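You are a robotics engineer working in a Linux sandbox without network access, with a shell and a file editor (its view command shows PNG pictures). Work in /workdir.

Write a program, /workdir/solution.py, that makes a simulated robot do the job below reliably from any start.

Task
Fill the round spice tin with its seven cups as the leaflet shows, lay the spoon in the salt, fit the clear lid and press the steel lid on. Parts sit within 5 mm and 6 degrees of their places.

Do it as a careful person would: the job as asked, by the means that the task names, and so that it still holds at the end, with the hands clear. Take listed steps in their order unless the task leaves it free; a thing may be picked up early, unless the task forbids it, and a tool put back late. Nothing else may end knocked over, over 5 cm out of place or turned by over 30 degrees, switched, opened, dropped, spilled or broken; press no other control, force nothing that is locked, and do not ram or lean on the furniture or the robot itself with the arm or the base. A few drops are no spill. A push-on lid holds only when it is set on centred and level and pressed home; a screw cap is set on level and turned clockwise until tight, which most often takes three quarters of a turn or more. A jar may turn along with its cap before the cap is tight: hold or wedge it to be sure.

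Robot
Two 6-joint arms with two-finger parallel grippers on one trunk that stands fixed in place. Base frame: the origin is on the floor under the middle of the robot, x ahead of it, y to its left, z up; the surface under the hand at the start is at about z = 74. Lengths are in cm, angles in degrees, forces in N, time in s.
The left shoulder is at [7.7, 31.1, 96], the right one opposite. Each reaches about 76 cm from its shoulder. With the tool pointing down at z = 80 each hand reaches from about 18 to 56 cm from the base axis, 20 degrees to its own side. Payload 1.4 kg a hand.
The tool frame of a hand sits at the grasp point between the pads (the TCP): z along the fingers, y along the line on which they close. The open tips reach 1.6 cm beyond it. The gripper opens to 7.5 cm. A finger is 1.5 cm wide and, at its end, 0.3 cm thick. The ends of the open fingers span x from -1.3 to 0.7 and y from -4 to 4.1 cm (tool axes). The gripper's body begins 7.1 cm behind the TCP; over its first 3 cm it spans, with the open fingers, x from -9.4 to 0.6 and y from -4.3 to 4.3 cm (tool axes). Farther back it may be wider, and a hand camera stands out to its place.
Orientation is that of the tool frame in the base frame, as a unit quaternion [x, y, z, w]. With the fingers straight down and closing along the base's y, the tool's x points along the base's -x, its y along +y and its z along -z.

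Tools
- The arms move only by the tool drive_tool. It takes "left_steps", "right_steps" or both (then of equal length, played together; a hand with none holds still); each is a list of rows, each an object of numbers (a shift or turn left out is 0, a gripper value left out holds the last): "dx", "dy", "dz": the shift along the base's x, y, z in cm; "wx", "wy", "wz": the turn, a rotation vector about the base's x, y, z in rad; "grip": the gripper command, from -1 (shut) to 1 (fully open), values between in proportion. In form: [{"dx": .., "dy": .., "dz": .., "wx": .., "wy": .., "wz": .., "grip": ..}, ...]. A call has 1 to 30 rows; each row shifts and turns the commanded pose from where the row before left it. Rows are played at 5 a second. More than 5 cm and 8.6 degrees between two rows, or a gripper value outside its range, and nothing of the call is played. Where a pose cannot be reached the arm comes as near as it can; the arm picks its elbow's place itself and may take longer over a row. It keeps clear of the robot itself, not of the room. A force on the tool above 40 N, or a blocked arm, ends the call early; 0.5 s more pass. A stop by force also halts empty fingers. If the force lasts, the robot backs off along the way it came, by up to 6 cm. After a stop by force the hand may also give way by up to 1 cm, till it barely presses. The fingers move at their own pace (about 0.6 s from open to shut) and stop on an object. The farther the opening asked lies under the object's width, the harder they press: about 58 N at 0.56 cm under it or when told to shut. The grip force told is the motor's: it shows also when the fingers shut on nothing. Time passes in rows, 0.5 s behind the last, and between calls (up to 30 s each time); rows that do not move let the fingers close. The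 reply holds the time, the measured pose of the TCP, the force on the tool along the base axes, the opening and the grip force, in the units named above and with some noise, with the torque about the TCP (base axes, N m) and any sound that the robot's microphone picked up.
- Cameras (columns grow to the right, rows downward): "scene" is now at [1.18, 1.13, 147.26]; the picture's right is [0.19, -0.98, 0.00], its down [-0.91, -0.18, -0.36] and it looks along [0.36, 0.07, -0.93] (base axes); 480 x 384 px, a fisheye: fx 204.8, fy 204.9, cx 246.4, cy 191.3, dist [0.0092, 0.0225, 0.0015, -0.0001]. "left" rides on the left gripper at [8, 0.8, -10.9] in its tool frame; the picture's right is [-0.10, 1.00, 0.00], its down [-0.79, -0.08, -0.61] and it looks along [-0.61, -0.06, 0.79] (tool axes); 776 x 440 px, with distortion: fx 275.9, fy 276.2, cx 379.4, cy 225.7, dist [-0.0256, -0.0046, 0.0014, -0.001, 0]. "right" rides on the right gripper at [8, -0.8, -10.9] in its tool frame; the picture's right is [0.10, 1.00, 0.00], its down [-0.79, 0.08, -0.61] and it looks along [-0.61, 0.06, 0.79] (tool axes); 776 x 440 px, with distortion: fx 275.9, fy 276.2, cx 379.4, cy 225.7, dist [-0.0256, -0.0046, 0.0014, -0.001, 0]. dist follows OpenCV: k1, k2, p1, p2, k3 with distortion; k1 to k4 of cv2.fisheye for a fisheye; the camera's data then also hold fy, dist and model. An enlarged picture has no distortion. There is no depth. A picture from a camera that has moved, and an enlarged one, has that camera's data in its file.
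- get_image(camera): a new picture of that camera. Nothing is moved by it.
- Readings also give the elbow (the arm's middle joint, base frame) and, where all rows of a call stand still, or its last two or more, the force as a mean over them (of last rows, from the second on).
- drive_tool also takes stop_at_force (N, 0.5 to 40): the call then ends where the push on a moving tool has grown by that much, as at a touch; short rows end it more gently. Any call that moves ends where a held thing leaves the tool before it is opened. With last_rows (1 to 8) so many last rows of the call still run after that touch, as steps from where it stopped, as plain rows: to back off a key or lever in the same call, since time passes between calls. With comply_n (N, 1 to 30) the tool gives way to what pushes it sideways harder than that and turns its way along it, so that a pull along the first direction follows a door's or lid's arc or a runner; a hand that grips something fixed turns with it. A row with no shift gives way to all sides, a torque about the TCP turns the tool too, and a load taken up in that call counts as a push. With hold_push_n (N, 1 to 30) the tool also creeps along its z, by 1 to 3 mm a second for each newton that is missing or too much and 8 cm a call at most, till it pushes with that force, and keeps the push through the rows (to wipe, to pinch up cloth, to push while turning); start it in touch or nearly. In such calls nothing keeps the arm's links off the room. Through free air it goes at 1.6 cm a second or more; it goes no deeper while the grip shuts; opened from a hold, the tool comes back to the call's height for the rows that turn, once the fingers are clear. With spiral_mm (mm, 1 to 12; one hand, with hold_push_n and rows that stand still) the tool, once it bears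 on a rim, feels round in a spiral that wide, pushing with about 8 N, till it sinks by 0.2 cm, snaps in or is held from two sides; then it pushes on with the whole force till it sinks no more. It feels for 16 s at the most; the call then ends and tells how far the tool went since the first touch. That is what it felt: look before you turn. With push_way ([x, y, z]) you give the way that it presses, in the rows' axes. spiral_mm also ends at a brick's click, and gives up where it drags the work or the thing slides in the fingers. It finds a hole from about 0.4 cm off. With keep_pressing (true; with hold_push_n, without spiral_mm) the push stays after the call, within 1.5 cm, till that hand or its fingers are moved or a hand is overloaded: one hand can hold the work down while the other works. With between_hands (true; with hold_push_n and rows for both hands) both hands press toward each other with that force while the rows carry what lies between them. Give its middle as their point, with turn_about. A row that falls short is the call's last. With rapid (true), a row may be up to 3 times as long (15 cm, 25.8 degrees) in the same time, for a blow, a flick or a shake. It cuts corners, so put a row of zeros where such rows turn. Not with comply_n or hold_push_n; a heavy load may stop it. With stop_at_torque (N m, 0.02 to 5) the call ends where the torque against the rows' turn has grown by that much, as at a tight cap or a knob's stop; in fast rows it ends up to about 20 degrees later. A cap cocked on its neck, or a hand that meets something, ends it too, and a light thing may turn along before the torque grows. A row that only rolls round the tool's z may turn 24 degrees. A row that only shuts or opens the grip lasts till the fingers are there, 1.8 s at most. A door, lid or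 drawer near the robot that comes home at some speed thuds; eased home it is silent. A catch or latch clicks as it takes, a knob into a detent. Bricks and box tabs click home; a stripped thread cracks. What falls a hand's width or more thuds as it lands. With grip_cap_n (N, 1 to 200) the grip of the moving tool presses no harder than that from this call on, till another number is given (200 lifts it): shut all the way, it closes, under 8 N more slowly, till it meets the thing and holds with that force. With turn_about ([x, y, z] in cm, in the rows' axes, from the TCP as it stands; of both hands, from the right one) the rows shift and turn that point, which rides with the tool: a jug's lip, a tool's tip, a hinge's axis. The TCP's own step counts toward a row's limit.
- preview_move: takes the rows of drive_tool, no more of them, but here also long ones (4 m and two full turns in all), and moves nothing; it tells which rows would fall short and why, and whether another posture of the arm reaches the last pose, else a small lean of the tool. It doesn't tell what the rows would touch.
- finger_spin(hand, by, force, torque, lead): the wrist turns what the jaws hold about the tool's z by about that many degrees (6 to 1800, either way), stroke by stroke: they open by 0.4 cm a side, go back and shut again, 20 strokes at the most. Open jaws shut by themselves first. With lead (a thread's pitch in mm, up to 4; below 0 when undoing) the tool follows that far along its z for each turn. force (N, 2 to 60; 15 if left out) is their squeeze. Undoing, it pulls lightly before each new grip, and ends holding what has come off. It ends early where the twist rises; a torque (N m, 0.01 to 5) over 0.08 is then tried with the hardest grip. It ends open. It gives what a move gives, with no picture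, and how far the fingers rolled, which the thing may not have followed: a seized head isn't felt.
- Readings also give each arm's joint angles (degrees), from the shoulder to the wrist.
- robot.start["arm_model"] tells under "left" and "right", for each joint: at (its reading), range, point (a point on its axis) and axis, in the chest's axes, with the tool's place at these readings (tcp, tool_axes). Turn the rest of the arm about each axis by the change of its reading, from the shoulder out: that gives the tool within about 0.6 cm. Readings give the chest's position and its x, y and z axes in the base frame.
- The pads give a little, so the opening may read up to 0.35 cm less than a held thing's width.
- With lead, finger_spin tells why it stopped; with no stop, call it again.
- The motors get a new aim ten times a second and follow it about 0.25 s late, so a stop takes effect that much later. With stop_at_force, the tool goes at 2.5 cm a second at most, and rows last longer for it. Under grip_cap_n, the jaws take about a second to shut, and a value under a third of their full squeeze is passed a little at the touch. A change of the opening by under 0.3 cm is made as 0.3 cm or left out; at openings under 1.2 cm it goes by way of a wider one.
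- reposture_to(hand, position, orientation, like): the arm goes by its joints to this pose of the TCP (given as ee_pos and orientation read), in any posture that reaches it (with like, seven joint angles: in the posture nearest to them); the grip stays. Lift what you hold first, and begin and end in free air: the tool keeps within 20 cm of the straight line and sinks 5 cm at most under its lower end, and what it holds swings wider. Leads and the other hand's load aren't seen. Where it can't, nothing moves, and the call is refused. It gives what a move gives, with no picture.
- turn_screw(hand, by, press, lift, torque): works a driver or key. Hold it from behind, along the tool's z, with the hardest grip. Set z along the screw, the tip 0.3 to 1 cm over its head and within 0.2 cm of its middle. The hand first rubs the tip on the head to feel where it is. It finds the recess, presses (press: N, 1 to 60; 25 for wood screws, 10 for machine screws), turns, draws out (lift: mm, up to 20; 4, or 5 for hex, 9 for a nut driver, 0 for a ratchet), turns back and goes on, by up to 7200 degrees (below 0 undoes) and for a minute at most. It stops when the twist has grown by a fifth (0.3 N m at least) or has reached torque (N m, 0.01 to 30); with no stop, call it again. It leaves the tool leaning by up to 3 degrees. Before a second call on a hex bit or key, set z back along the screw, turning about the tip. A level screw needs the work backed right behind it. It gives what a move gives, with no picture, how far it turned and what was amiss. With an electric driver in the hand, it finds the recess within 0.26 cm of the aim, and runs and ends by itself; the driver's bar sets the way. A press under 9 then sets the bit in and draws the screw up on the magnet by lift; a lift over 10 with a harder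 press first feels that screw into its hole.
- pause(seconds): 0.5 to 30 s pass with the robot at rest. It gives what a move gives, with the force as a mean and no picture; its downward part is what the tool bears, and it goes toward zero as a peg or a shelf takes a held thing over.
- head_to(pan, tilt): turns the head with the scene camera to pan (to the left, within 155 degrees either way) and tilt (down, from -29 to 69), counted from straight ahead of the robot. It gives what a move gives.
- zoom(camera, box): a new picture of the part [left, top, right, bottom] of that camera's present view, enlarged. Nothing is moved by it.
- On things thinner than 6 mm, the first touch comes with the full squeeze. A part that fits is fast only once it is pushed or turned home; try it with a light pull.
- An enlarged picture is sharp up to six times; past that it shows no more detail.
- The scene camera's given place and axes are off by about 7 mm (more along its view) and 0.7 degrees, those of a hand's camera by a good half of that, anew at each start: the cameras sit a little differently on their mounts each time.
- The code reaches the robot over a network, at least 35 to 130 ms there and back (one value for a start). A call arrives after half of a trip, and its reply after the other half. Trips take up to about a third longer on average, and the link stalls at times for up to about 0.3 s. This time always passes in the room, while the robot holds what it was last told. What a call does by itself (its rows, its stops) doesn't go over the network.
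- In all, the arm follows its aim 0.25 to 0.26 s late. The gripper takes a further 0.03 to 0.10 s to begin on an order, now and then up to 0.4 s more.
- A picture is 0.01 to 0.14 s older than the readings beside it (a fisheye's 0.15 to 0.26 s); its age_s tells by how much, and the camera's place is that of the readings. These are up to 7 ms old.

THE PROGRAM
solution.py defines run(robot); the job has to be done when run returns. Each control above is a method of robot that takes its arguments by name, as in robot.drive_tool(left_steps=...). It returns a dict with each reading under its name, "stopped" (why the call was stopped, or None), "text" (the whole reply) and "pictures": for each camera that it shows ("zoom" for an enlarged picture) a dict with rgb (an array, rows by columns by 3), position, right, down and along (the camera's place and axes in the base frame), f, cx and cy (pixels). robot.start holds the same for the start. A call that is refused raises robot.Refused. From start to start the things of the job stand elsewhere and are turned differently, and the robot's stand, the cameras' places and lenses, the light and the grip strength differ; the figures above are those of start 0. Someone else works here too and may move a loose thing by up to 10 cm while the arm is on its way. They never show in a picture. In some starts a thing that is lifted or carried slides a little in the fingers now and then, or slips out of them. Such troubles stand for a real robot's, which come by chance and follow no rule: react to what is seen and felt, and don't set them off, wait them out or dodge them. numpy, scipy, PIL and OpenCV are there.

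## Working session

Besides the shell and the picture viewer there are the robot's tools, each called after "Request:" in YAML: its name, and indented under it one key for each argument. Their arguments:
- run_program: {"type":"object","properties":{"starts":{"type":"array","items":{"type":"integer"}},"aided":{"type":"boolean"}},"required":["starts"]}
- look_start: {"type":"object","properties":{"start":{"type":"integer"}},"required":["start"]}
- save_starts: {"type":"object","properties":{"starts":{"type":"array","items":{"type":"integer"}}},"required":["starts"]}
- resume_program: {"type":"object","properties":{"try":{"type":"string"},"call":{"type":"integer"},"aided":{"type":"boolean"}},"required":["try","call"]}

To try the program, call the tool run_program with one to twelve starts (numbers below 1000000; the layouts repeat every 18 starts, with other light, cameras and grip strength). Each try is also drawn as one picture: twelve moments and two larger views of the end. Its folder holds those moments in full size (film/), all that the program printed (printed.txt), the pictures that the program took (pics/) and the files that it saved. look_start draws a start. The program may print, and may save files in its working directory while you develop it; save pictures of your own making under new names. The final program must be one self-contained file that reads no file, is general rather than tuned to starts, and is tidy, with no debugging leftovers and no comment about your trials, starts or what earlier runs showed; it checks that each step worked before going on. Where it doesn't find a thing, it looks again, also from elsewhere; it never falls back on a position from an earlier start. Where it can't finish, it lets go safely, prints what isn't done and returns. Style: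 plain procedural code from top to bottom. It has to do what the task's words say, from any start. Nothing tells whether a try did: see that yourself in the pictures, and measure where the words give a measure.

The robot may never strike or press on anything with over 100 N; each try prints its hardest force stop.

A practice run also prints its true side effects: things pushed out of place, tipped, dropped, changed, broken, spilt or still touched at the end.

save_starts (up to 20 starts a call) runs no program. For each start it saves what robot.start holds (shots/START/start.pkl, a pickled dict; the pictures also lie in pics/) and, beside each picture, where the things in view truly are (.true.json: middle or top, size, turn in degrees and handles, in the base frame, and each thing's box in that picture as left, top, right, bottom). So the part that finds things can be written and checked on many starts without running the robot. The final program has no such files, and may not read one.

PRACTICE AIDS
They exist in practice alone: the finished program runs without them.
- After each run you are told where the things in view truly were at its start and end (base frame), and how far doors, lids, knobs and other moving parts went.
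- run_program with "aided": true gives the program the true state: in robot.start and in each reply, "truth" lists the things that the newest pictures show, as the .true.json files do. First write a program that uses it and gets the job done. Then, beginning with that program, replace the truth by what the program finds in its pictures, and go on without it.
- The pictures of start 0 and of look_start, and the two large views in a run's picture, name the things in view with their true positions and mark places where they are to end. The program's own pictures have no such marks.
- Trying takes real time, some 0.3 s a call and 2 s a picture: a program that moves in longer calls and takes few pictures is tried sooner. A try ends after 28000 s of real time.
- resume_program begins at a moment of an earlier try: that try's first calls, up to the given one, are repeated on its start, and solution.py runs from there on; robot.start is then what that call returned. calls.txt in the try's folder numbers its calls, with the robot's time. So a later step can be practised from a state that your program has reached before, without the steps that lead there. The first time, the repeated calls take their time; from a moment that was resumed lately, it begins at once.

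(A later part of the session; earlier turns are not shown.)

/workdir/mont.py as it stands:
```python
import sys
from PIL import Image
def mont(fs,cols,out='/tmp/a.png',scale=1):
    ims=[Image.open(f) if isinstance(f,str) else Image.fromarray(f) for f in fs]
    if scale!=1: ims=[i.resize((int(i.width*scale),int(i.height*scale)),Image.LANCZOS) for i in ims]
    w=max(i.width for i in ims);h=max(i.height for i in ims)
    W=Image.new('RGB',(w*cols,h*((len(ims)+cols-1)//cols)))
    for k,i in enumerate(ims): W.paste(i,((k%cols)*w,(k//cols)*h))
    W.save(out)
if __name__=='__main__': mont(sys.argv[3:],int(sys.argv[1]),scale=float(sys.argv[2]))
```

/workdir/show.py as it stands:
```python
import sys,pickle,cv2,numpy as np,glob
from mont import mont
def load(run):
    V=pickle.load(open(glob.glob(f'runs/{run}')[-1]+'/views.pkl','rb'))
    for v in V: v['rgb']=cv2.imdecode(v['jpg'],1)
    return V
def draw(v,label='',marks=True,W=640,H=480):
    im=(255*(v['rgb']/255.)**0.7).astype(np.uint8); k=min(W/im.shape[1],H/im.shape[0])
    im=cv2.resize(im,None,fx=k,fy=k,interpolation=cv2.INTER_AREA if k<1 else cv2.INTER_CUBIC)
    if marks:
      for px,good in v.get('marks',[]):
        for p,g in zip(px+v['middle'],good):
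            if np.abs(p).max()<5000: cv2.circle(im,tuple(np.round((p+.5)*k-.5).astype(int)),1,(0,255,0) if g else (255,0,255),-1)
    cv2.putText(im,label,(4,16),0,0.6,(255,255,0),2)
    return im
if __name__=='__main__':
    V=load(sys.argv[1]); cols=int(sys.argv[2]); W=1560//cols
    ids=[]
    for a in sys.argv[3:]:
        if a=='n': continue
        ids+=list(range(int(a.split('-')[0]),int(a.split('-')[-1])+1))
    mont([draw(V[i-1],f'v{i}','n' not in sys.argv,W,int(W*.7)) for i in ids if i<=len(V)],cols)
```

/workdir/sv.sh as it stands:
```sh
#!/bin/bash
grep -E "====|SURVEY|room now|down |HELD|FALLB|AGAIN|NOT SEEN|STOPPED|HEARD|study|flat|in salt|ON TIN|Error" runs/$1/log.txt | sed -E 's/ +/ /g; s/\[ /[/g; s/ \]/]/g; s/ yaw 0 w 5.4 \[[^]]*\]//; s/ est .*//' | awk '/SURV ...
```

```bash
cd /workdir && awk '$1>860 && $1<962' runs/025_start38/log.txt | grep -vE "creep| go " | sed -E 's/ +/ /g' | cut -c1-190 | head -70; tail -5 runs/025_start38/log.txt | cut -c1-200
```

```text
 864.1 v149 fix [0.11 0.61 0.17] [ 3.85 -1.03 -0. ] cover 0.82
 864.1 v150 held [ 0.14 0. -0.03] [-0.07 -1.68 -0. ] cover 0.95 5.30
 864.1 v150 room now 0.20 short 1.35 0.00
 870.6 v151 fix [ 0.11 0.15 -0.05] [ 0.01 -0.04 1.08] cover 0.56
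 870.6 v152 held [-0. -0. 0.] [ 0.02 -0.02 -0. ] cover 0.93 5.30
 870.6 v152 stage 7.40 0.18 est [47.88 -2.52 85.64]
 870.6 v152 truth [47.94 -2.49 85.6 ] 0 -24.00 tin [53.5, -2.0, 77.4]
 873.8 v153 fix [0.05 0.11 0.01] [ 0. -0.04 -0.03] cover 0.58
 873.8 v154 held [ 0.01 0. -0. ] [-0.12 0.08 0. ] cover 0.84 5.30
 873.8 v154 stage 4.70 0.05 est [47.68 -2.56 83.02]
 873.8 v154 truth [47.74 -2.59 83. ] 0 -25.00 tin [53.5, -2.0, 77.4]
 878.0 v155 fix [ 0. -0.02 0.02] [-0.05 -0.2 -0.12] cover 0.59
 878.0 v155 stage 1.70 0.15 est [47.56 -2.57 79.91]
 878.0 v155 truth [47.64 -2.59 79.9 ] 0 -25.00 tin [53.5, -2.0, 77.4]
 881.6 v156 fix [-0.05 -0.04 -0.07] [0.08 0.06 0.02] cover 0.60
 881.6 v156 stage 1.70 0.15 est [47.59 -2.66 79.85]
 881.6 v156 truth [47.64 -2.69 79.8 ] 0 -25.00 tin [53.5, -2.0, 77.4]
 884.0 v157 fix [0.02 0.02 0.04] [-0.06 0.02 0.03] cover 0.60
 884.0 v157 stage 1.70 0.09 est [47.76 -2.62 80.14]
 884.0 v157 truth [47.84 -2.59 80.1 ] 0 -25.00 tin [53.5, -2.0, 77.4]
 885.5 v158 fix [-0.07 -0.11 0.02] [ 0.05 -0.09 -0.06] cover 0.59
 885.5 v158 stage 1.35 0.04 est [47.74 -2.61 79.66]
 885.5 v158 truth [47.84 -2.59 79.6 ] 0 -25.00 tin [53.5, -2.0, 77.4]
 885.5 v158 down [ 0.03 -0.03 0.01] est [47.74 -2.61 79.66]
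 885.5 v158 truth [47.84 -2.59 79.6 ] 0 -25.00 tin [53.5, -2.0, 77.4]
 887.8 v158 gap 5.85 5.80 0.00 [1.1, -1.0, 0.0]
 887.8 v158 truth [47.84 -2.59 78.3 ] 0 -25.00 tin [53.5, -2.0, 77.4]
 894.7 v158 truth [47.84 -2.59 78.3 ] 0 -25.00 tin [53.5, -2.0, 77.4]
 906.0 v158 gap 7.50 7.50 0.10 [1.1, 1.3, 0.3]
 906.0 v159 cups [0.07 0.12 0.03 0.09 0.13 0.09 0.16] [3 5 0 1 2 4 6] [0.61 0.81 0.95 0.98 1. 0.88 0.68] [ 0.07 -0.08 0.01]
 906.0 v159 SURVEY [53.45 -2.6 80.8 ] 0.89 sal [ 0.1 -0.12] 0.57 fen [-0.09 0.01] 0.79 chi [0.02 0.09] 0.94 tur [-0.03 -0.12] 0.93 cum [ 0.08 -0.24] 1.00 cor [0.04 0.11] 0.80 mus [ 0.52 -0.0
 906.0 v159 ==== mustard cup left pitch 20 yaw 0 w 5.4 [-0.56 0. 0.75] room -0.18 [48.24 -2.62 78.3 ] -0 -> [47.72 -2.6 79.4 ] 0 TIN
 920.8 v160 fix [ 0.18 0.61 -0.21] [ 4.38 -0.87 0. ] cover 0.85
 923.4 v160 gap 5.85 5.90 0.10 [1.6, -0.8, 0.6]
 928.3 v161 fix [ 0.01 0.04 -0.08] [-0.04 -0.11 0.57] cover 0.71
 928.3 v161 stage 4.40 0.28 est [48.38 -2.79 83.14]
 928.3 v161 truth [47.85 -2.6 78.3 ] 0 -25.00 tin [53.5, -2.0, 77.4]
 929.8 v162 fix [-0.01 -0.03 -0.01] [-0.01 -0.08 -0.11] cover 0.68
 929.8 v162 stage 4.40 0.05 est [48.22 -2.67 82.68]
 929.8 v162 truth [47.85 -2.6 78.3 ] 0 -25.00 tin [53.5, -2.0, 77.4]
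 933.6 v163 fix [-0. 0.03 -0.01] [-0.02 0.06 0.09] cover 0.61
 933.6 v163 stage 1.70 0.15 est [48.37 -2.65 80.16]
 933.6 v163 truth [47.85 -2.6 78.3 ] 0 -25.00 tin [53.5, -2.0, 77.4]
 938.1 v164 fix [ 0.04 0.01 -0.02] [-0.02 -0.01 0.03] cover 0.60
 938.1 v164 stage 1.70 0.13 est [48.36 -2.64 80.09]
 938.1 v164 truth [47.85 -2.6 78.3 ] 0 -25.00 tin [53.5, -2.0, 77.4]
 942.0 v164 HELD UP 1.08
 942.0 v164 truth [47.85 -2.7 78.3 ] 0 -25.00 tin [53.5, -2.0, 77.4]
 949.3 v164 truth [47.85 -2.7 78.3 ] 0 -25.00 tin [53.5, -2.0, 77.4]
 960.6 v164 gap 7.50 7.50 0.00 [0.4, -0.9, -0.5]
 960.6 v165 cups [0.07 0.13 0.03 0.09 0.13 0.09 0.15] [3 5 0 1 2 4 6] [0.61 0.81 0.95 0.98 1. 0.87 0.7 ] [ 0.07 -0.08 0.01]
 960.6 v165 SURVEY [53.43 -2.58 80.8 ] 0.88 sal [ 0.08 -0.15] 0.57 fen [-0.11 -0.05] 0.78 chi [0.02 0.04] 0.95 tur [-0.05 -0.14] 0.93 cum [ 0.07 -0.25] 0.99 cor [0.04 0.1 ] 0.80 mus [ 0.64 -
 960.6 v165 ==== mustard cup right pitch 30 yaw 0 w 5.4 [-0.7 0. 0.82] room -0.24 [48.33 -2.68 78.3 ] -6 -> [47.7 -2.6 79.4] 0 TIN
1361.6 v204    truth [51.25 -7.73 78.3 ] 0 -68.00 tin [53.5, -2.0, 77.4]
1373.5 v204 gap 7.50 7.49 0.00 [-0.4, 0.6, -1.2]
1373.5 v205 cups [0.06 0.11 0.03 0.11 0.15 0.1  0.17] [2 4 0 1 3 5 6] [0.61 0.88 0.93 0.99 0.97 0.92 0.77] [ 0.08 -0.08  0.01]
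1373.5 v205 SURVEY [53.43 -2.64 80.8 ] 0.88 sal [ 0.1  -0.11] 0.56 fen [ 0.23 -0.1 ] 0.89 chi [0.01 0.08] 0.91 tur [-0.03 -0.1 ] 0.93 cum [ 0.28 -0.12] 0.96 cor [ 0.61 -0.07] 0.83 mus [ 0.09 -0.11] 0.
1373.5 v205 END mem 380 cpu 145.47
```

```bash
cd /workdir && ./sv.sh 025_start41 80 0 200
```

```text
 235.2 v40 SURVEY [50.85 -13.19 80.8] 0.79 sal [-0.05 0.06] 0.60 fen [0.13 -0.08] 0.62
 235.2 v40 ==== fennel cup right pitch 10 room 0.58 [48.11 -8.31 78.3] -44 -> [47.98 -8.22 78.6] -55 TIN
 279.8 v48 room now 0.60 short 0.15 -50.00
 299.9 v56 down [-0.05 -0.08 -0.13]
 320.0 v57 SURVEY [50.83 -13.17 80.8] 0.79 sal [-0.01 0.05] 0.58 fen [-0.07 -0.09] 0.58
 320.0 v57 ==== chilli cup left pitch 50 room 0.60 [65.18 27.2 78.4] -5 -> [36.41 -6.26 78.] -50 STOP
 384.4 v63 SURVEY [50.77 -13.15 80.8] 0.78 sal [-0.03 0.05] 0.58 fen [0.1 -0.32] 0.63
 384.4 v63 ==== fennel cup right pitch 20 room 0.44 [48. -8.52 78.3] 94 -> [47.9 -8.19 78.6] 120 TIN
 436.1 v73 room now 0.36 short 0.15 95.00
 469.5 v88 down [-0.06 0.06 -0.05]
 489.2 v89 SURVEY [50.84 -13.18 80.8] 0.78 sal [-0.03 0.06] 0.60 fen [0.02 0.08] 0.60
 489.2 v89 ==== chilli cup right pitch 35 room 0.38 [37.87 -5.79 78.] 30 -> [53.7 -8.22 78.6] 45 TIN
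 526.4 v95 room now 0.33 short 0.15 50.00
 544.0 v102 down [0.02 0.02 0.]
 563.8 v103 SURVEY [50.8 -13.15 80.8] 0.82 sal [-0.05 0.05] 0.61 fen [0.02 0.07] 0.72 chi [0.12 0.12] 0.70
 563.8 v103 ==== turmeric cup right pitch 35 room 0.38 [37.73 19.68 78.8] 55 -> [56.53 -13.15 78.6] -15 TIN
 610.2 v111 room now 0.29 short 0.15 -10.00
 624.3 v117 HELD UP 2.37
 634.8 v118 TIN AGAIN [0.02 -0.01 0.]
 641.5 v120 room now 0.25 short 0.15 -10.00
 659.7 v128 down [-0. -0.01 -0.05]
 679.4 v129 SURVEY [50.79 -13.13 80.8] 0.80 ...2 chi [0.15 0.09] 0.95 tur [0.21 0.14] 0.80
 679.4 v129 ==== cumin cup left pitch 50 room 0.60 [65.99 16.26 78.4] -15 -> [36.41 -14.27 78.] -55 STOP
 746.4 v135 SURVEY [50.81 -13.14 80.8] 0.82 ...72 chi [0.12 0.1] 0.95 tur [0.17 0.14] 0.79
 746.4 v135 ==== cumin cup right pitch 5 room 0.38 [37.83 -13.95 78.] 5 -> [53.68 -18.1 78.6] 105 TIN
 788.8 v143 room now 0.29 short 0.55 110.00
 820.8 v153 down [-0.04 -0.03 0.09]
 839.0 v154 SURVEY [50.79 -13.14 80.8] 0.79 ...5 tur [0.15 0.15] 0.89 cum [0.12 0.15] 0.98
 839.0 v154 ==== coriander cup left pitch 25 room 0.60 [49.07 21.17 78.8] -10 -> [36.3 -14.25 78.] -35 STOP
 875.0 v159 STOPPED stopped in row 3 (left hand): the held thing left the tool; the commanded pose is now the measured one [5.7, -1.0, 1.4]
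 885.9 v160 SURVEY [50.81 -13.14 80.8] 0.79 ...5 tur [0.15 0.14] 0.87 cum [0.11 0.14] 0.99
 885.9 v160 ==== coriander cup left pitch 25 room 0.60 [46.05 20.32 78.8] -15 -> [36.33 -14.24 78.] -35 STOP
 949.0 v165 SURVEY [50.82 -13.14 80.8] 0.79 ...94 tur [0.15 0.16] 0.88 cum [0.1 0.15] 0.99
 949.0 v165 ==== coriander cup right pitch 5 room 0.39 [37.07 -13.31 78.] 5 -> [47.95 -18.1 78.6] 45 TIN
 985.5 v171 room now 0.25 short 0.45 45.00
1013.5 v182 down [0.08 0.07 0.04]
1032.9 v183 SURVEY [50.78 -13.13 80.8] 0.79 ... cum [0.13 0.15] 0.98 cor [0.04 -0.05] 0.87
1032.9 v183 ==== mustard cup left pitch 25 room 0.60 [39.23 29.5 78.8] 0 -> [36.36 -14.29 78.] -30 STOP
1097.6 v188 SURVEY [50.78 -13.12 80.8] 0.78 ... cum [0.13 0.13] 0.98 cor [0.04 -0.06] 0.88
1097.6 v188 ==== mustard cup right pitch 10 room 0.25 [37.48 -13.29 78.] 10 -> [45.05 -13.12 78.6] 0 TIN
1133.8 v194 room now 0.34 short 1.35 -5.00
1149.8 v203 down [0.01 0.03 0.05]
1168.2 v204 SURVEY [50.79 -13.14 80.8] 0.84 ... cor [0.03 -0.04] 0.81 mus [0.09 0.04] 0.78
1168.2 v205 flat? 0.26 [-0.61 0.42 -0.01] -89.00
1168.2 v205 in salt?
1168.2 v205 study left 0.00 30.00
1198.6 v206 ==== little spice spoon left pitch 20 yaw 0 w 0.8 [2.07 0. 0.35] room 0.59 [48.96 10.53 75.65] -29 -> [36.35 -10.25 74.9] -100 STOP
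1263.8 v211 flat? 0.26 [-0.43 0.34 -0.02] -87.61
1263.8 v211 in salt?
1263.8 v211 study left 0.00 30.00
1291.9 v212 ==== little spice spoon right pitch 0 yaw -180 w 0.8 [-2.2 0. 1.1] room 0.40 [36.8 -8.92 74.9] -100 -> [50.89 -11.94 77.35] -90 TIN
1355.0 v217 flat? 0.29 [-0.71 0.42 -0.02] -105.32
1355.0 v217 in salt?
1355.0 v217 study left 0.00 30.00
1385.2 v218 ==== little spice spoon right pitch 15 yaw -180 w 0.8 [-2.13 0. 1.67] room 0.15 [36.8 -8.94 74.9] -100 -> [50.89 -11.94 77.35] -90 TIN
1424.5 v223 NOT SEEN 0.44 [-0.01 -0.4 0.15]
1444.3 v224 flat? 0.28 [-0.76 0.42 -0.05] -103.92
1444.3 v224 in salt?
1444.3 v224 study left 0.00 30.00
1471.7 v225 ==== little spice spoon right pitch 30 yaw -180 w 0.8 [-1.91 0. 2.2] room 0.52 [36.8 -8.93 74.9] -100 -> [36.31 -10.25 74.9] 140 STOP
1506.5 v227 NOT SEEN 0.43 [-0.17 -0.01 0.32]
1525.2 v228 flat? 0.23 [-0.58 0.52 -0.04] -97.99
1525.2 v228 in salt?
1525.2 v228 study left 0.00 30.00
1554.4 v229 ==== little spice spoon right pitch 45 yaw -180 w 0.8 [-1.56 0. 2.66] room 0.09 [36.8 -8.93 74.9] -100 -> [36.28 -10.22 74.9] 145 STOP
1644.3 v238 flat? 0.29 [-0.68 0.44 -0.04] -105.33
1644.3 v238 in salt?
1644.3 v238 study left -180.00 30.00
1672.9 v239 ==== little spice spoon right pitch 5 yaw -180 w 0.8 [-2.19 0. 1.29] room 0.34 [36.76 -10.85 75.1] 146 -> [50.88 -11.95 77.35] -90 TIN
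1729.0 v246 room now 0.45 short 0.15 -90.00
1757.5 v256 down [-0.01 -0.02 -0.22]
1777.1 v257 flat? 0.71 [0.04 -0.13 0.03] -93.52
1777.1 v258 ==== clear inner lid right pitch 25 yaw 0 w 2.0 [0.25 0. 2.14] room 0.60 [51.83 -57.68 74.73] -30 -> [50.84 -13.15 78.7] 20 TIN
1816.7 v264 room now 0.60 short 0.15 20.00
1836.7 v270 down [0.08 0.01 0.01]
1854.1 v271 ON TIN 0.73 [-0.07 0.04 0.2] 0.50 True
1854.1 v272 ==== spice tin lid right pitch 20 yaw 0 w 2.0 [0.22 0. 2.21] room 0.60 [56.46 -37.7 75.78] -10 -> [50.92 -13.2 81.25] 20 TIN
1907.9 v281 lid down [0.06 0.04 0.01] [0.69 -0.14] [4.3, 2.9, 0.3]
1917.3 v281 HEARD snap
1940.3 v282 ON TIN 0.90 [-0.04 0.1 -0.04] 0.36 True
```

```bash
cd /workdir && cat t33.py; awk '$1>1263 && $1<1445' runs/025_start41/log.txt | grep -vE "creep" | sed -E 's/ +/ /g; s/ tin \[[^]]*\]$//' | cut -c1-170 | head -90
```

```text
import sys,re
import lib
from lib import *
import show
lib.dbg=lambda *a: OUT.append(a)
for run in sys.argv[1:]:
    V=show.load(run); L=open(f'runs/{run}/log.txt').read().split('\n')
    tr={}; name=None; res=[]
    for l in L:
        m=re.match(r'\s*[\d.]+ v(\d+)\s+(.*)',l)
        if not m: continue
        v,t=int(m[1]),m[2]
        if t.startswith('===='): name=t.split()[1]
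        if t.startswith('truth') and name in CUPS: tr[name]=np.array(t.split('[')[1].split(']')[0].split(),float)-tin
        if t.startswith('SURVEY ['):
            tin=np.array(t.split('[')[1].split(']')[0].split(),float); P=V[v-1]
            res.append((P,tin,dict(tr)))
    for P,tin,tr in res[-1:]+res[len(res)//2:len(res)//2+1]:
        plan=new_view(dict(rgb=P['rgb'],f=P['f'],cx=P['middle'][0],cy=P['middle'][1]),P['eye'],P['axes'])
        w={}; OUT=[]
        find_tin(w,plan); find_cups(w,plan)
        st=[o[1] for o in OUT if 'standing' in o[0]]
        ins=[n for n,c in w['cups'].items() if in_tin(w,c['centre'])]
        print(run[-2:],*['%s %s e%.2f|'%(n[:3],s,size(level(w['cups'][n]['centre']-w['tin']['centre']-tr[n]))) for n,s in zip(ins,st)])
1263.8 v210 gap 7.50 7.45 0.10 [1.2, 0.9, 0.7]
1263.8 v211 cups [0.08 0.15 0.04 0.07 0.06 0.09 0.16] [2 6 0 3 1 4 5] [0.58 0.79 0.95 0.95 1. 0.93 0.81] [ 0.21 0.04 -0.02]
1263.8 v211 flat? 0.26 [-0.43 0.34 -0.02] -87.61
1263.8 v211 in salt?
1263.8 v211 study left 0.00 30.00
1291.9 v212 fix [0.34 1.79 0.24] [0. 0. 0.] cover 0.76
1291.9 v212 spoon [ 36.66 -10.1 74.56] yaw -99.95 pitch/roll [5.28 7.99]
1291.9 v212 ==== little spice spoon right pitch 0 yaw -180 w 0.8 [-2.2 0. 1.1] room 0.40 [36.8 -8.92 74.9 ] -100 -> [ 50.89 -11.94 77.35] -90 TIN
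1305.2 v212 gap 7.50 7.45 0.10 [-0.7, -1.2, -1.0]
1314.0 v213 fix [-0.23 0.07 -0.29] [-1.81 1.41 -0.5 ] cover 0.73
1318.8 v213 gap 2.60 2.60 0.00 [-0.4, -0.5, -0.1]
1318.8 v213 go 0 [ 0.06 -0.26 0. ] 0.26
1322.2 v214 fix [ 0.1 0.24 -0.77] [ 0.14 -0.71 -0.26] cover 0.55
1322.2 v214 stage 3.50 0.45 est [36.86 -8.82 77.32]
1322.2 v214 truth [36.8 -9.01 74.85] 0 -100.00
1323.4 v214 go 1 [0.04 0.18 0.15] 0.19
1323.4 v215 fix [-0.04 -0.1 0.29] [ 0.2 -0.75 0.2 ] cover 0.61
1323.4 v215 stage 3.50 0.26 est [36.73 -9.16 78.53]
1323.4 v215 truth [36.8 -9.01 74.85] 0 -100.00
1324.6 v215 go 1 [ 0.02 0.06 -0.06] 0.07
1327.5 v216 fix [ 0.14 -0.07 -0.06] [-0.56 -0.26 -0.16] cover 0.55
1327.5 v216 stage 1.60 0.08 est [36.89 -8.97 76.42]
1327.5 v216 truth [36.8 -9.01 74.85] 0 -100.00
1333.5 v216 gap 0 0.11 0.10 [-1.0, -0.4, 0.1]
1333.5 v216 truth [36.8 -9.01 74.85] 0 -100.00
1335.3 v216 gap 2.60 2.60 0.00 [0.6, 0.1, 0.1]
1335.3 v216 truth [36.8 -9.01 74.85] 0 -100.00
1344.1 v216 truth [36.8 -9.01 74.85] 0 -100.00
1355.0 v216 gap 7.50 7.48 0.10 [0.2, -0.6, 0.4]
1355.0 v217 cups [0.08 0.14 0.04 0.07 0.05 0.08 0.17] [2 6 0 3 1 4 5] [0.58 0.78 0.96 0.96 1. 0.93 0.8 ] [ 0.19 0.04 -0.02]
1355.0 v217 flat? 0.29 [-0.71 0.42 -0.02] -105.32
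1355.0 v217 in salt?
1355.0 v217 study left 0.00 30.00
1385.2 v218 fix [0.45 1.9 0.38] [0. 0. 0.] cover 0.75
1385.2 v218 spoon [ 36.66 -10.12 74.58] yaw -99.64 pitch/roll [5.97 7.98]
1385.2 v218 ==== little spice spoon right pitch 15 yaw -180 w 0.8 [-2.13 0. 1.67] room 0.15 [36.8 -8.94 74.9 ] -100 -> [ 50.89 -11.94 77.35] -90 TIN
1398.3 v218 gap 7.50 7.45 0.00 [0.0, 0.1, 1.2]
1407.2 v219 fix [-0.35 -0.74 0.61] [-1.71 -1.97 -0.01] cover 0.67
1412.0 v219 gap 2.60 2.58 0.10 [-0.8, -0.9, -0.5]
1413.0 v219 go 1 [-0.06 0.06 -0.14] 0.10
1417.7 v220 fix [ 0.25 -0.11 0.15] [-0.05 0.04 -0.44] cover 0.46
1417.7 v220 stage 3.50 0.28 est [37.06 -9.04 78.31]
1417.7 v220 truth [36.8 -9.01 74.85] 0 -100.00
1418.9 v220 go 1 [0.19 0.11 0.21] 0.24
1421.1 v221 fix [ 0.09 -0.32 -0.19] [-0.67 0.12 -0.06] cover 0.50
1421.1 v221 stage 1.60 0.22 est [36.88 -9.14 76.26]
1421.1 v221 truth [36.8 -9.01 74.85] 0 -100.00
1423.3 v221 go 2 [ 0.07 -0.01 0.02] 0.07
1423.3 v222 fix [-0.07 0.09 -0.05] [-0.2 0.04 0.14] cover 0.49
1423.3 v222 stage 1.60 0.24 est [36.68 -8.73 76.42]
1423.3 v222 truth [36.8 -9.01 74.85] 0 -100.00
1424.5 v222 go 1 [-0.05 0. -0.05] 0.06
1424.5 v223 NOT SEEN 0.44 [-0.01 -0.4 0.15]
1424.5 v223 truth [36.8 -9.01 74.85] 0 -100.00
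1433.5 v223 truth [36.8 -9.01 74.85] 0 -100.00
1444.3 v223 gap 7.50 7.50 0.10 [0.8, -1.3, 0.2]
1444.3 v224 cups [0.06 0.15 0.04 0.07 0.08 0.09 0.17] [1 6 0 3 2 4 5] [0.58 0.78 0.96 0.95 0.99 0.94 0.8 ] [ 0.21 0.04 -0.02]
1444.3 v224 flat? 0.28 [-0.76 0.42 -0.05] -103.92
1444.3 v224 in salt?
1444.3 v224 study left 0.00 30.00
```

```bash
cd /workdir && python3 t33.py 025_start38 && python3 show.py 025_start41 3 211,212,213,214,215,219,220,221,222 && cat show.py
```

```text
38 sal 0.60 0.56 3 e0.02| fen 0.89 0.94 1 e0.38| chi 0.93 0.92 1 e0.06| tur 0.99 0.94 2 e0.01| cum 0.96 0.97 1 e0.15| cor 0.91 0.83 1 e0.09| mus 0.78 1.00 1 e0.10|
38 sal 0.62 0.59 3 e0.03| fen 0.79 0.84 2 e0.07| chi 0.96 0.96 0 e0.07| tur 0.98 0.94 2 e0.02| cum 0.99 0.99 0 e0.13| cor 0.88 0.94 1 e0.08|Traceback (most recent call last):
  File "/workdir/show.py", line 21, in <module>
    ids+=list(range(int(a.split('-')[0]),int(a.split('-')[-1])+1))
                    ~~~^^^^^^^^^^^^^^^^^
ValueError: invalid literal for int() with base 10: '211,212,213,214,215,219,220,221,222'
```

View /tmp/a.png

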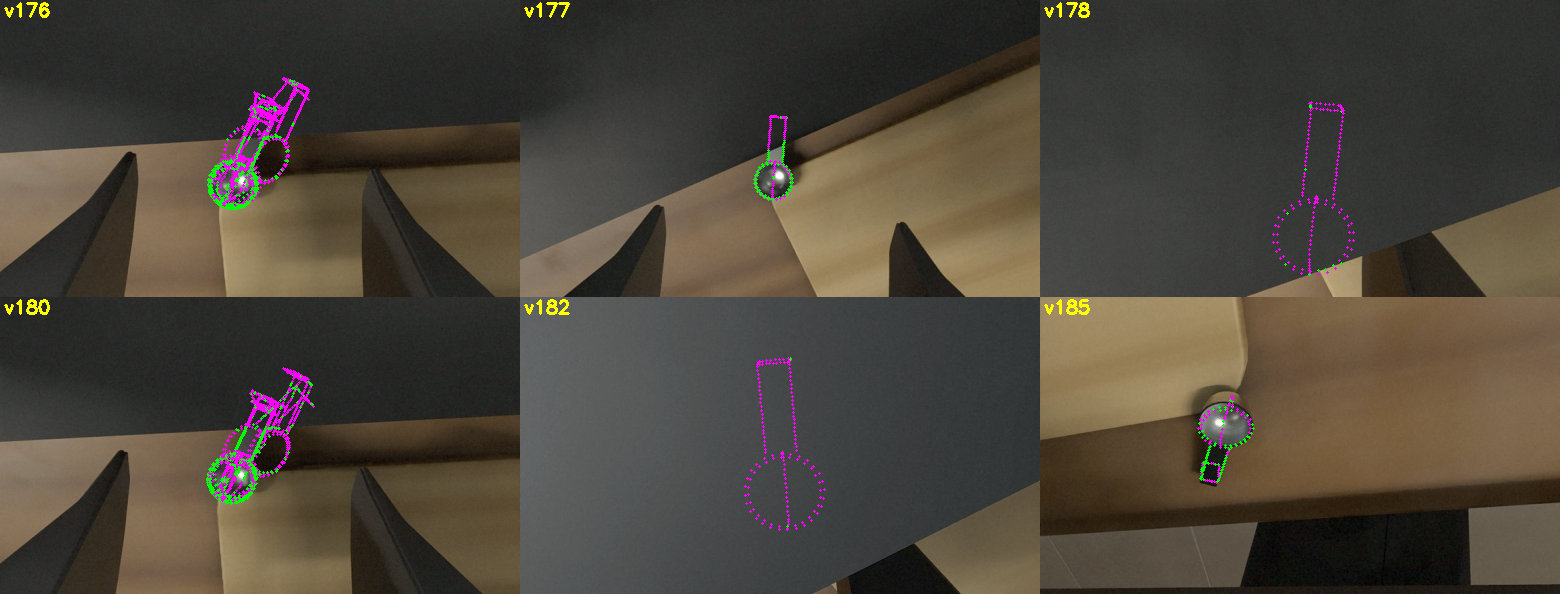

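```bash
cd /workdir && python3 show.py 025_start41 3 211-215 218-221
```

```text
(no output)
```

View /tmp/a.png

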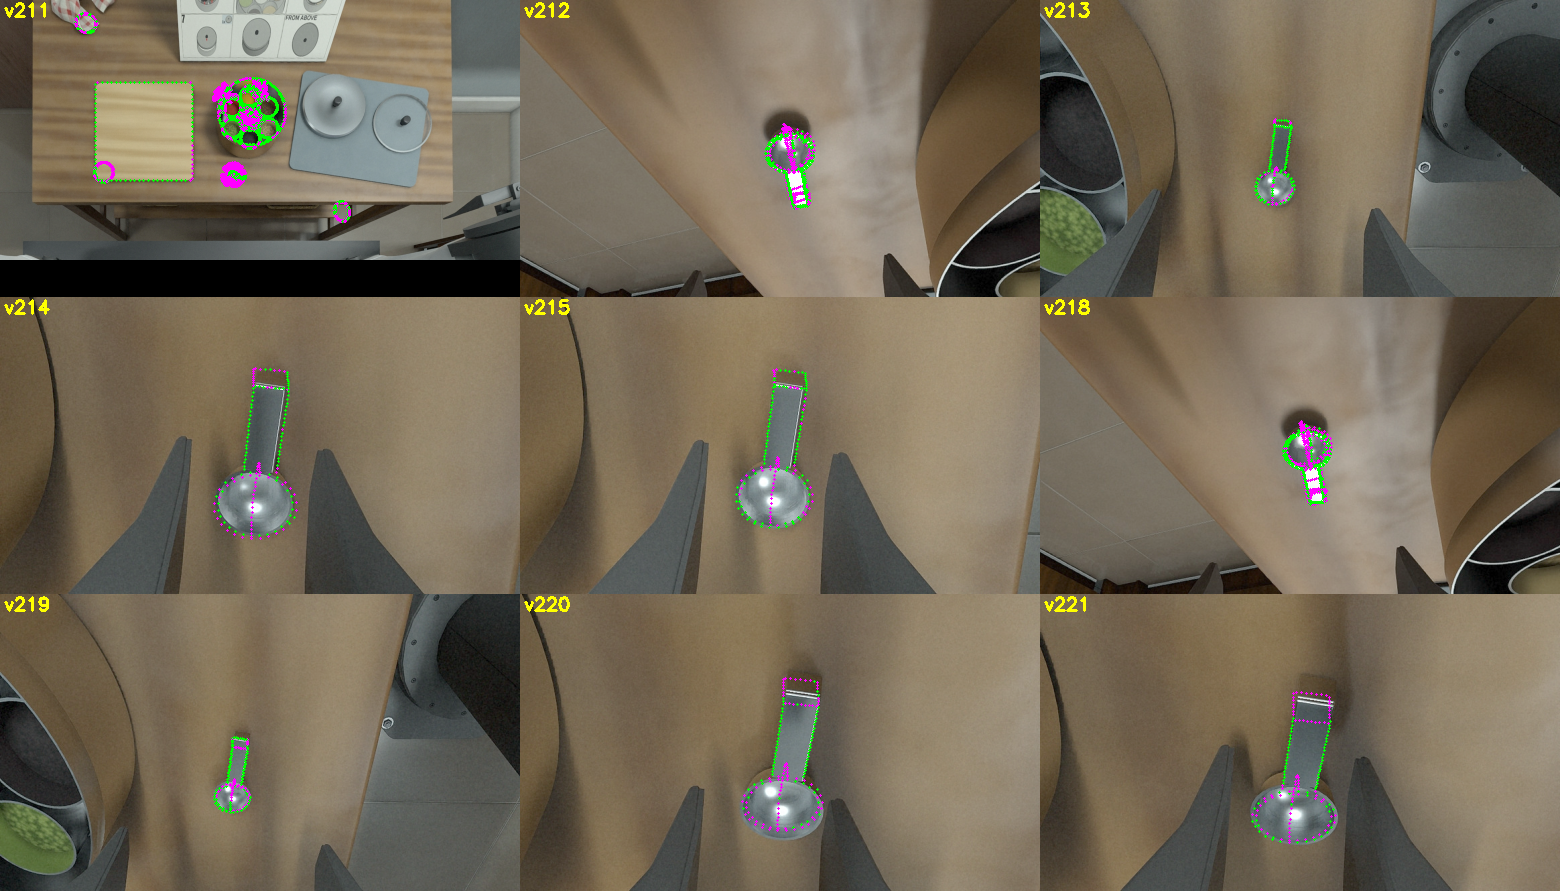

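```bash
cd /workdir && python3 - <<'E'
import json,glob
for s in range(18):
    T={}
    for f in glob.glob(f'shots/{s}/**/*.true.json',recursive=True):
        d=json.load(open(f))
        for t in (d if isinstance(d,list) else d.get('things',d)):
            T[t['name']]=t
    if s==0: print(list(T)); print(T['round spice tin'])
    sp=T.get('little spice spoon',{})
    print(s,[(n[:9],round(t.get('yaw',999))) for n,t in T.items() if 'cup' not in n and 'spoon' not in n],sp.get('centre'),sp.get('yaw'),sp.get('tilt'))
E
```

```text
['round spice tin', 'salt cup', 'turmeric cup', 'chilli cup', 'fennel cup', 'mustard cup', 'coriander cup', 'cumin cup', 'little spice spoon', 'clear inner lid', 'spice tin lid', 'square beech board', 'grey drying mat', 'spice tin leaflet']
{'name': 'round spice tin', 'centre': [43.5, -12.0, 77.4], 'size': [17.8, 17.8, 6.8], 'yaw': -90.0, 'tilt': 0, 'foot_top_z': [74.0, 80.8], 'box': [-42, 210, 111, 320]}
0 [('round spi', -90), ('clear inn', 24), ('spice tin', 89), ('square be', -90), ('grey dryi', -91), ('spice tin', -88)] [27.7, 3.9, 75.2] 149.0 0
1 [('round spi', -84), ('clear inn', -140), ('spice tin', -179), ('square be', -90), ('grey dryi', -92)] [40.2, 5.7, 75.2] -105.0 0
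2 [('round spi', -90), ('clear inn', 8), ('spice tin', 91), ('grey dryi', -89), ('square be', -90)] [39.7, 12.4, 75.0] 157.0 59
3 [('round spi', -90), ('clear inn', 67), ('spice tin', 86), ('grey dryi', -94), ('square be', -90)] [34.4, 17.5, 75.2] -90.0 0
4 [('round spi', -90), ('clear inn', 17), ('spice tin', 94), ('grey dryi', -86), ('square be', -90)] [30.2, 6.4, 75.0] -117.0 14
5 [('round spi', -85), ('clear inn', -178), ('spice tin', 81), ('grey dryi', -99), ('square be', -90)] [50.5, 9.7, 75.2] -30.0 0
6 [('round spi', -88), ('clear inn', 147), ('spice tin', 178)] [44.4, -8.1, 74.7] -1.0 55
7 [('round spi', -90), ('clear inn', 174), ('spice tin', 21), ('grey dryi', -92)] [43.1, -4.7, 75.2] -128.0 0
8 [('round spi', -91), ('clear inn', 88), ('spice tin', 92), ('square be', -90), ('grey dryi', -88), ('spice tin', -99)] [30.2, 11.2, 75.2] -76.0 0
9 [('round spi', -90), ('clear inn', -106), ('spice tin', -147), ('square be', -90), ('grey dryi', -90)] [31.0, 15.2, 74.9] 48.0 31
10 [('round spi', -83), ('clear inn', 85), ('spice tin', 82), ('grey dryi', -98), ('spice tin', -96), ('square be', -90)] [20.1, 3.9, 75.0] 152.0 15
11 [('round spi', -90), ('clear inn', 168), ('spice tin', 93), ('square be', -90), ('grey dryi', -87), ('spice tin', -94)] [32.8, 11.5, 75.2] -128.0 0
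12 [('round spi', -89), ('clear inn', -113), ('spice tin', 90), ('grey dryi', -90), ('spice tin', -83), ('square be', -90)] [21.7, -8.1, 74.5] 162.0 0
13 [('round spi', -90), ('clear inn', -74), ('spice tin', -91), ('square be', -90)] [41.0, 2.3, 74.8] 41.0 12
14 [('round spi', -90), ('clear inn', -74), ('spice tin', 37), ('square be', -90)] [34.7, 0.2, 74.4] -91.0 0
15 [('round spi', -94), ('clear inn', -148), ('spice tin', 88), ('grey dryi', -92), ('square be', -90)] [35.6, 11.6, 74.8] -64.0 13
16 [('round spi', -90), ('clear inn', 66), ('spice tin', 88), ('square be', -90), ('grey dryi', -92)] [34.1, 14.2, 75.2] 76.0 0
17 [('round spi', -90), ('clear inn', 134), ('spice tin', 175), ('grey dryi', -88), ('square be', -92), ('spice tin', -85)] [31.3, 2.4, 75.2] -124.0 0
```

```bash
cd /workdir && cat > t34.py <<'E'
import re,glob,sys,numpy as np
for f in sorted(sum([glob.glob(f'runs/{p}*/log.txt') for p in sys.argv[1:]],[])):
    out=[];cur=None
    for l in open(f):
        t=l[13:].strip()
        if t.startswith('===='):
            p=t.split(); hand='l' if ' left ' in t else 'r'
            z=float(re.search(r'room \S+ \[([^]]*)\]',t)[1].split()[2])
            cur=dict(n=p[1][:3]+hand,z=[],ins=('cup' in t and abs(z-78.3)<0.01),r=np.zeros(3))
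        elif cur and t.startswith('fix'):
            v=re.findall(r'\[([^]]*)\]',t); cur['z'].append(float(v[0].split()[2])); cur['r']+=np.array(v[1].split(),float)
        elif cur and t.startswith('gap 0 '):
            if not cur['ins']: out.append('%s %.2f t%.0f%s'%(cur['n'],sum(cur['z']),np.hypot(*cur['r'][:2]),' MISS' if float(t.split()[2])<0.3 else ''))
            cur=None
    print(f[5:16],' | '.join(out))
E
python3 t34.py 025; grep -hE "^ *[0-9.]+ v[0-9]+ +spoon " runs/025*/log.txt | sed -E 's/ +/ /g' | cut -c1-100
```

```text
025_start26 
025_start27 
025_start28 
025_start29 
025_start37 
025_start38 
025_start40 
025_start41 
 950.9 v155 spoon [30.74 10.56 75.22] yaw -74.68 pitch/roll [ 1.15 -2.76]
1029.3 v158 spoon [32.12 15.33 74.84] yaw 46.49 pitch/roll [ 11.84 -24.12]
1149.1 v165 spoon [34.27 -6.19 74.4 ] yaw -53.48 pitch/roll [-0.19 -0.82]
 908.1 v176 spoon [20.41 3.5 74.93] yaw 157.40 pitch/roll [-14.25 0.17]
 971.6 v180 spoon [20.41 3.48 74.9 ] yaw 157.28 pitch/roll [-13.15 1.79]
1062.7 v184 spoon [20.44 3.58 75.17] yaw 156.66 pitch/roll [-19.04 -15.61]
1136.9 v187 spoon [20.18 3.63 74.97] yaw 155.47 pitch/roll [-10.42 -16.75]
1208.0 v190 spoon [20.44 3.54 74.9 ] yaw 157.40 pitch/roll [-13.1 -5.25]
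1252.1 v193 spoon [20.41 3.5 74.91] yaw 157.39 pitch/roll [-12.88 -1.83]
1320.7 v196 spoon [20.49 3.88 74.9 ] yaw 135.13 pitch/roll [-10.61 -9.01]
 958.6 v170 spoon [29.91 6.54 74.9 ] yaw -120.96 pitch/roll [-10.71 -5.93]
1198.6 v206 spoon [49.99 9.95 75.28] yaw -29.42 pitch/roll [ 4.06 -0. ]
1291.9 v212 spoon [ 36.66 -10.1 74.56] yaw -99.95 pitch/roll [5.28 7.99]
1385.2 v218 spoon [ 36.66 -10.12 74.58] yaw -99.64 pitch/roll [5.97 7.98]
1471.7 v225 spoon [ 36.66 -10.11 74.58] yaw -99.69 pitch/roll [6.3 8.23]
1554.4 v229 spoon [ 36.65 -10.11 74.57] yaw -100.19 pitch/roll [5.57 8.03]
1672.9 v239 spoon [ 35.84 -10.23 74.55] yaw 145.62 pitch/roll [-5.04 1.11]
```

```bash
cd /workdir && sed -i 's/t=l\[13:\].strip()/t=re.sub(r"^\\s*[\\d.]+ v\\d+\\s+","",l).strip()/' t34.py && python3 t34.py 025 02[0-4] 01[5-9] | cut -c1-260
```

```text
015_start3/ sall 0.10 t0 | fenl 0.07 t0 | chil 0.03 t0 | turl 0.14 t0 | cuml 0.05 t0 | corl 0.10 t0 | musl 0.06 t0
016_start4/ 
017_start0/ sall 0.04 t2 | litr -0.19 t2 | spir -0.05 t4
017_start13 sall -1.14 t4 | litl 1.76 t1 | litr 0.31 t5 | spir 0.07 t1
017_start2/ sall -0.18 t3 | litl 0.72 t2 | spir -0.38 t1
017_start6/ salr -0.07 t1 | litr -0.16 t3 | spir -0.05 t1
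018_start18 sall 0.01 t2 | fenr -0.87 t7 | chil -0.15 t2 | chir -0.52 t7 | turr -0.76 t7 | cuml -0.42 t2 | corl 0.22 t2 | corr -0.02 t6 | musl 0.10 t1 | litr -0.62 t4 | litl -0.64 t2 MISS | cler 0.10 t4 | spir 0.19 t5
018_start19 salr -1.27 t5 | fenr -0.83 t3
018_start22 
018_start25 salr -0.04 t1 | fenr -0.04 t1 | chil -0.51 t2 | chir 0.31 t1 | turr -0.27 t1 | turr -0.24 t1 | cuml -0.12 t2 | cumr 0.20 t1 | corr -0.38 t1 | corr 0.11 t0 | musr -0.62 t2 | musr 0.08 t1 | litr -0.59 t1 | cler -0.42 t1 | spir -0.17 t0
019_start22 
020_start18 
021_start18 spir -0.13 t6
022_start18 spir -0.13 t6
023_start18 spir -0.16 t5
024_start18 spir -0.12 t5
025_start26 sall 0.63 t3 | fenl -0.09 t3 | chil 0.29 t3 | chir 0.18 t2 | turr -0.08 t2 | cuml 0.02 t3 | cumr -0.10 t2 | corl 0.04 t3 | corr -0.01 t2 | musl 0.05 t3 | musr -0.02 t2 | litl -0.10 t2 | cler -0.01 t1 | spir -0.05 t2
025_start27 salr -0.34 t2 | fenl 0.56 t2 | fenr 0.19 t1 | chil 0.00 t1 | chir -0.18 t0 | turr -0.38 t0 | cuml 0.18 t1 | cumr 0.00 t1 | corl -0.22 t2 | corr 0.02 t1 | musl -0.15 t1 | musr -0.02 t1 | musr 0.02 t1 | litr -0.49 t2 | litl 0.09 t1 | cler 0.13 t1 | s
025_start28 salr 0.13 t18 | fenr -0.21 t3 | chil 0.34 t4 | chir -0.14 t4 | turr -0.60 t3 | cuml 0.64 t4 | corl -0.09 t4 | corr -0.47 t1 | musl -0.30 t4 | musr -0.41 t1
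025_start29 sall -0.04 t1 | fenl -0.04 t1 | fenl -0.21 t1 | chil 0.12 t1 | turl 0.12 t3 | cuml 0.11 t1
025_start37 salr -1.18 t3 | fenl 0.56 t3 | fenr 0.08 t2 | chil 0.59 t2 | chir -0.81 t3 | turl -0.19 t2 | turr -0.30 t2 | cuml 0.09 t3 | cumr -0.10 t2 | corl -0.22 t4 | corr 0.24 t2 | musl -0.07 t3 | musr 0.07 t2 | musr -0.07 t2
025_start38 sall -0.10 t3 | fenl -0.03 t3 | fenl 0.03 t4 | fenl -0.02 t4 | chil -0.11 t3 | chir -0.05 t1 | turl 0.18 t3 | cuml -0.26 t3 | corl 0.02 t3 | corr 0.01 t1 | musl -0.13 t3
025_start40 salr -1.38 t7 | fenl 0.14 t1 | chil 0.32 t1 | turl 0.30 t2 | cuml 0.28 t1 | corl 0.15 t1 | corr -0.11 t2 | musl 0.17 t3 | litr -0.52 t4 | cler 0.15 t4 | cler 0.11 t4 | spir 0.13 t3
025_start41 salr -0.05 t1 | fenl -1.11 t4 | fenr 0.02 t1 | chil -0.67 t4 | chir -0.26 t1 | turr -0.65 t1 | cuml -0.25 t4 | cumr 0.07 t1 | corl 0.32 t4 | corl 0.31 t4 | corr 0.09 t1 | musl 0.17 t3 | musr 0.04 t1 | litl 0.21 t0 | litr -0.83 t2 MISS | litr 0.02 t
```

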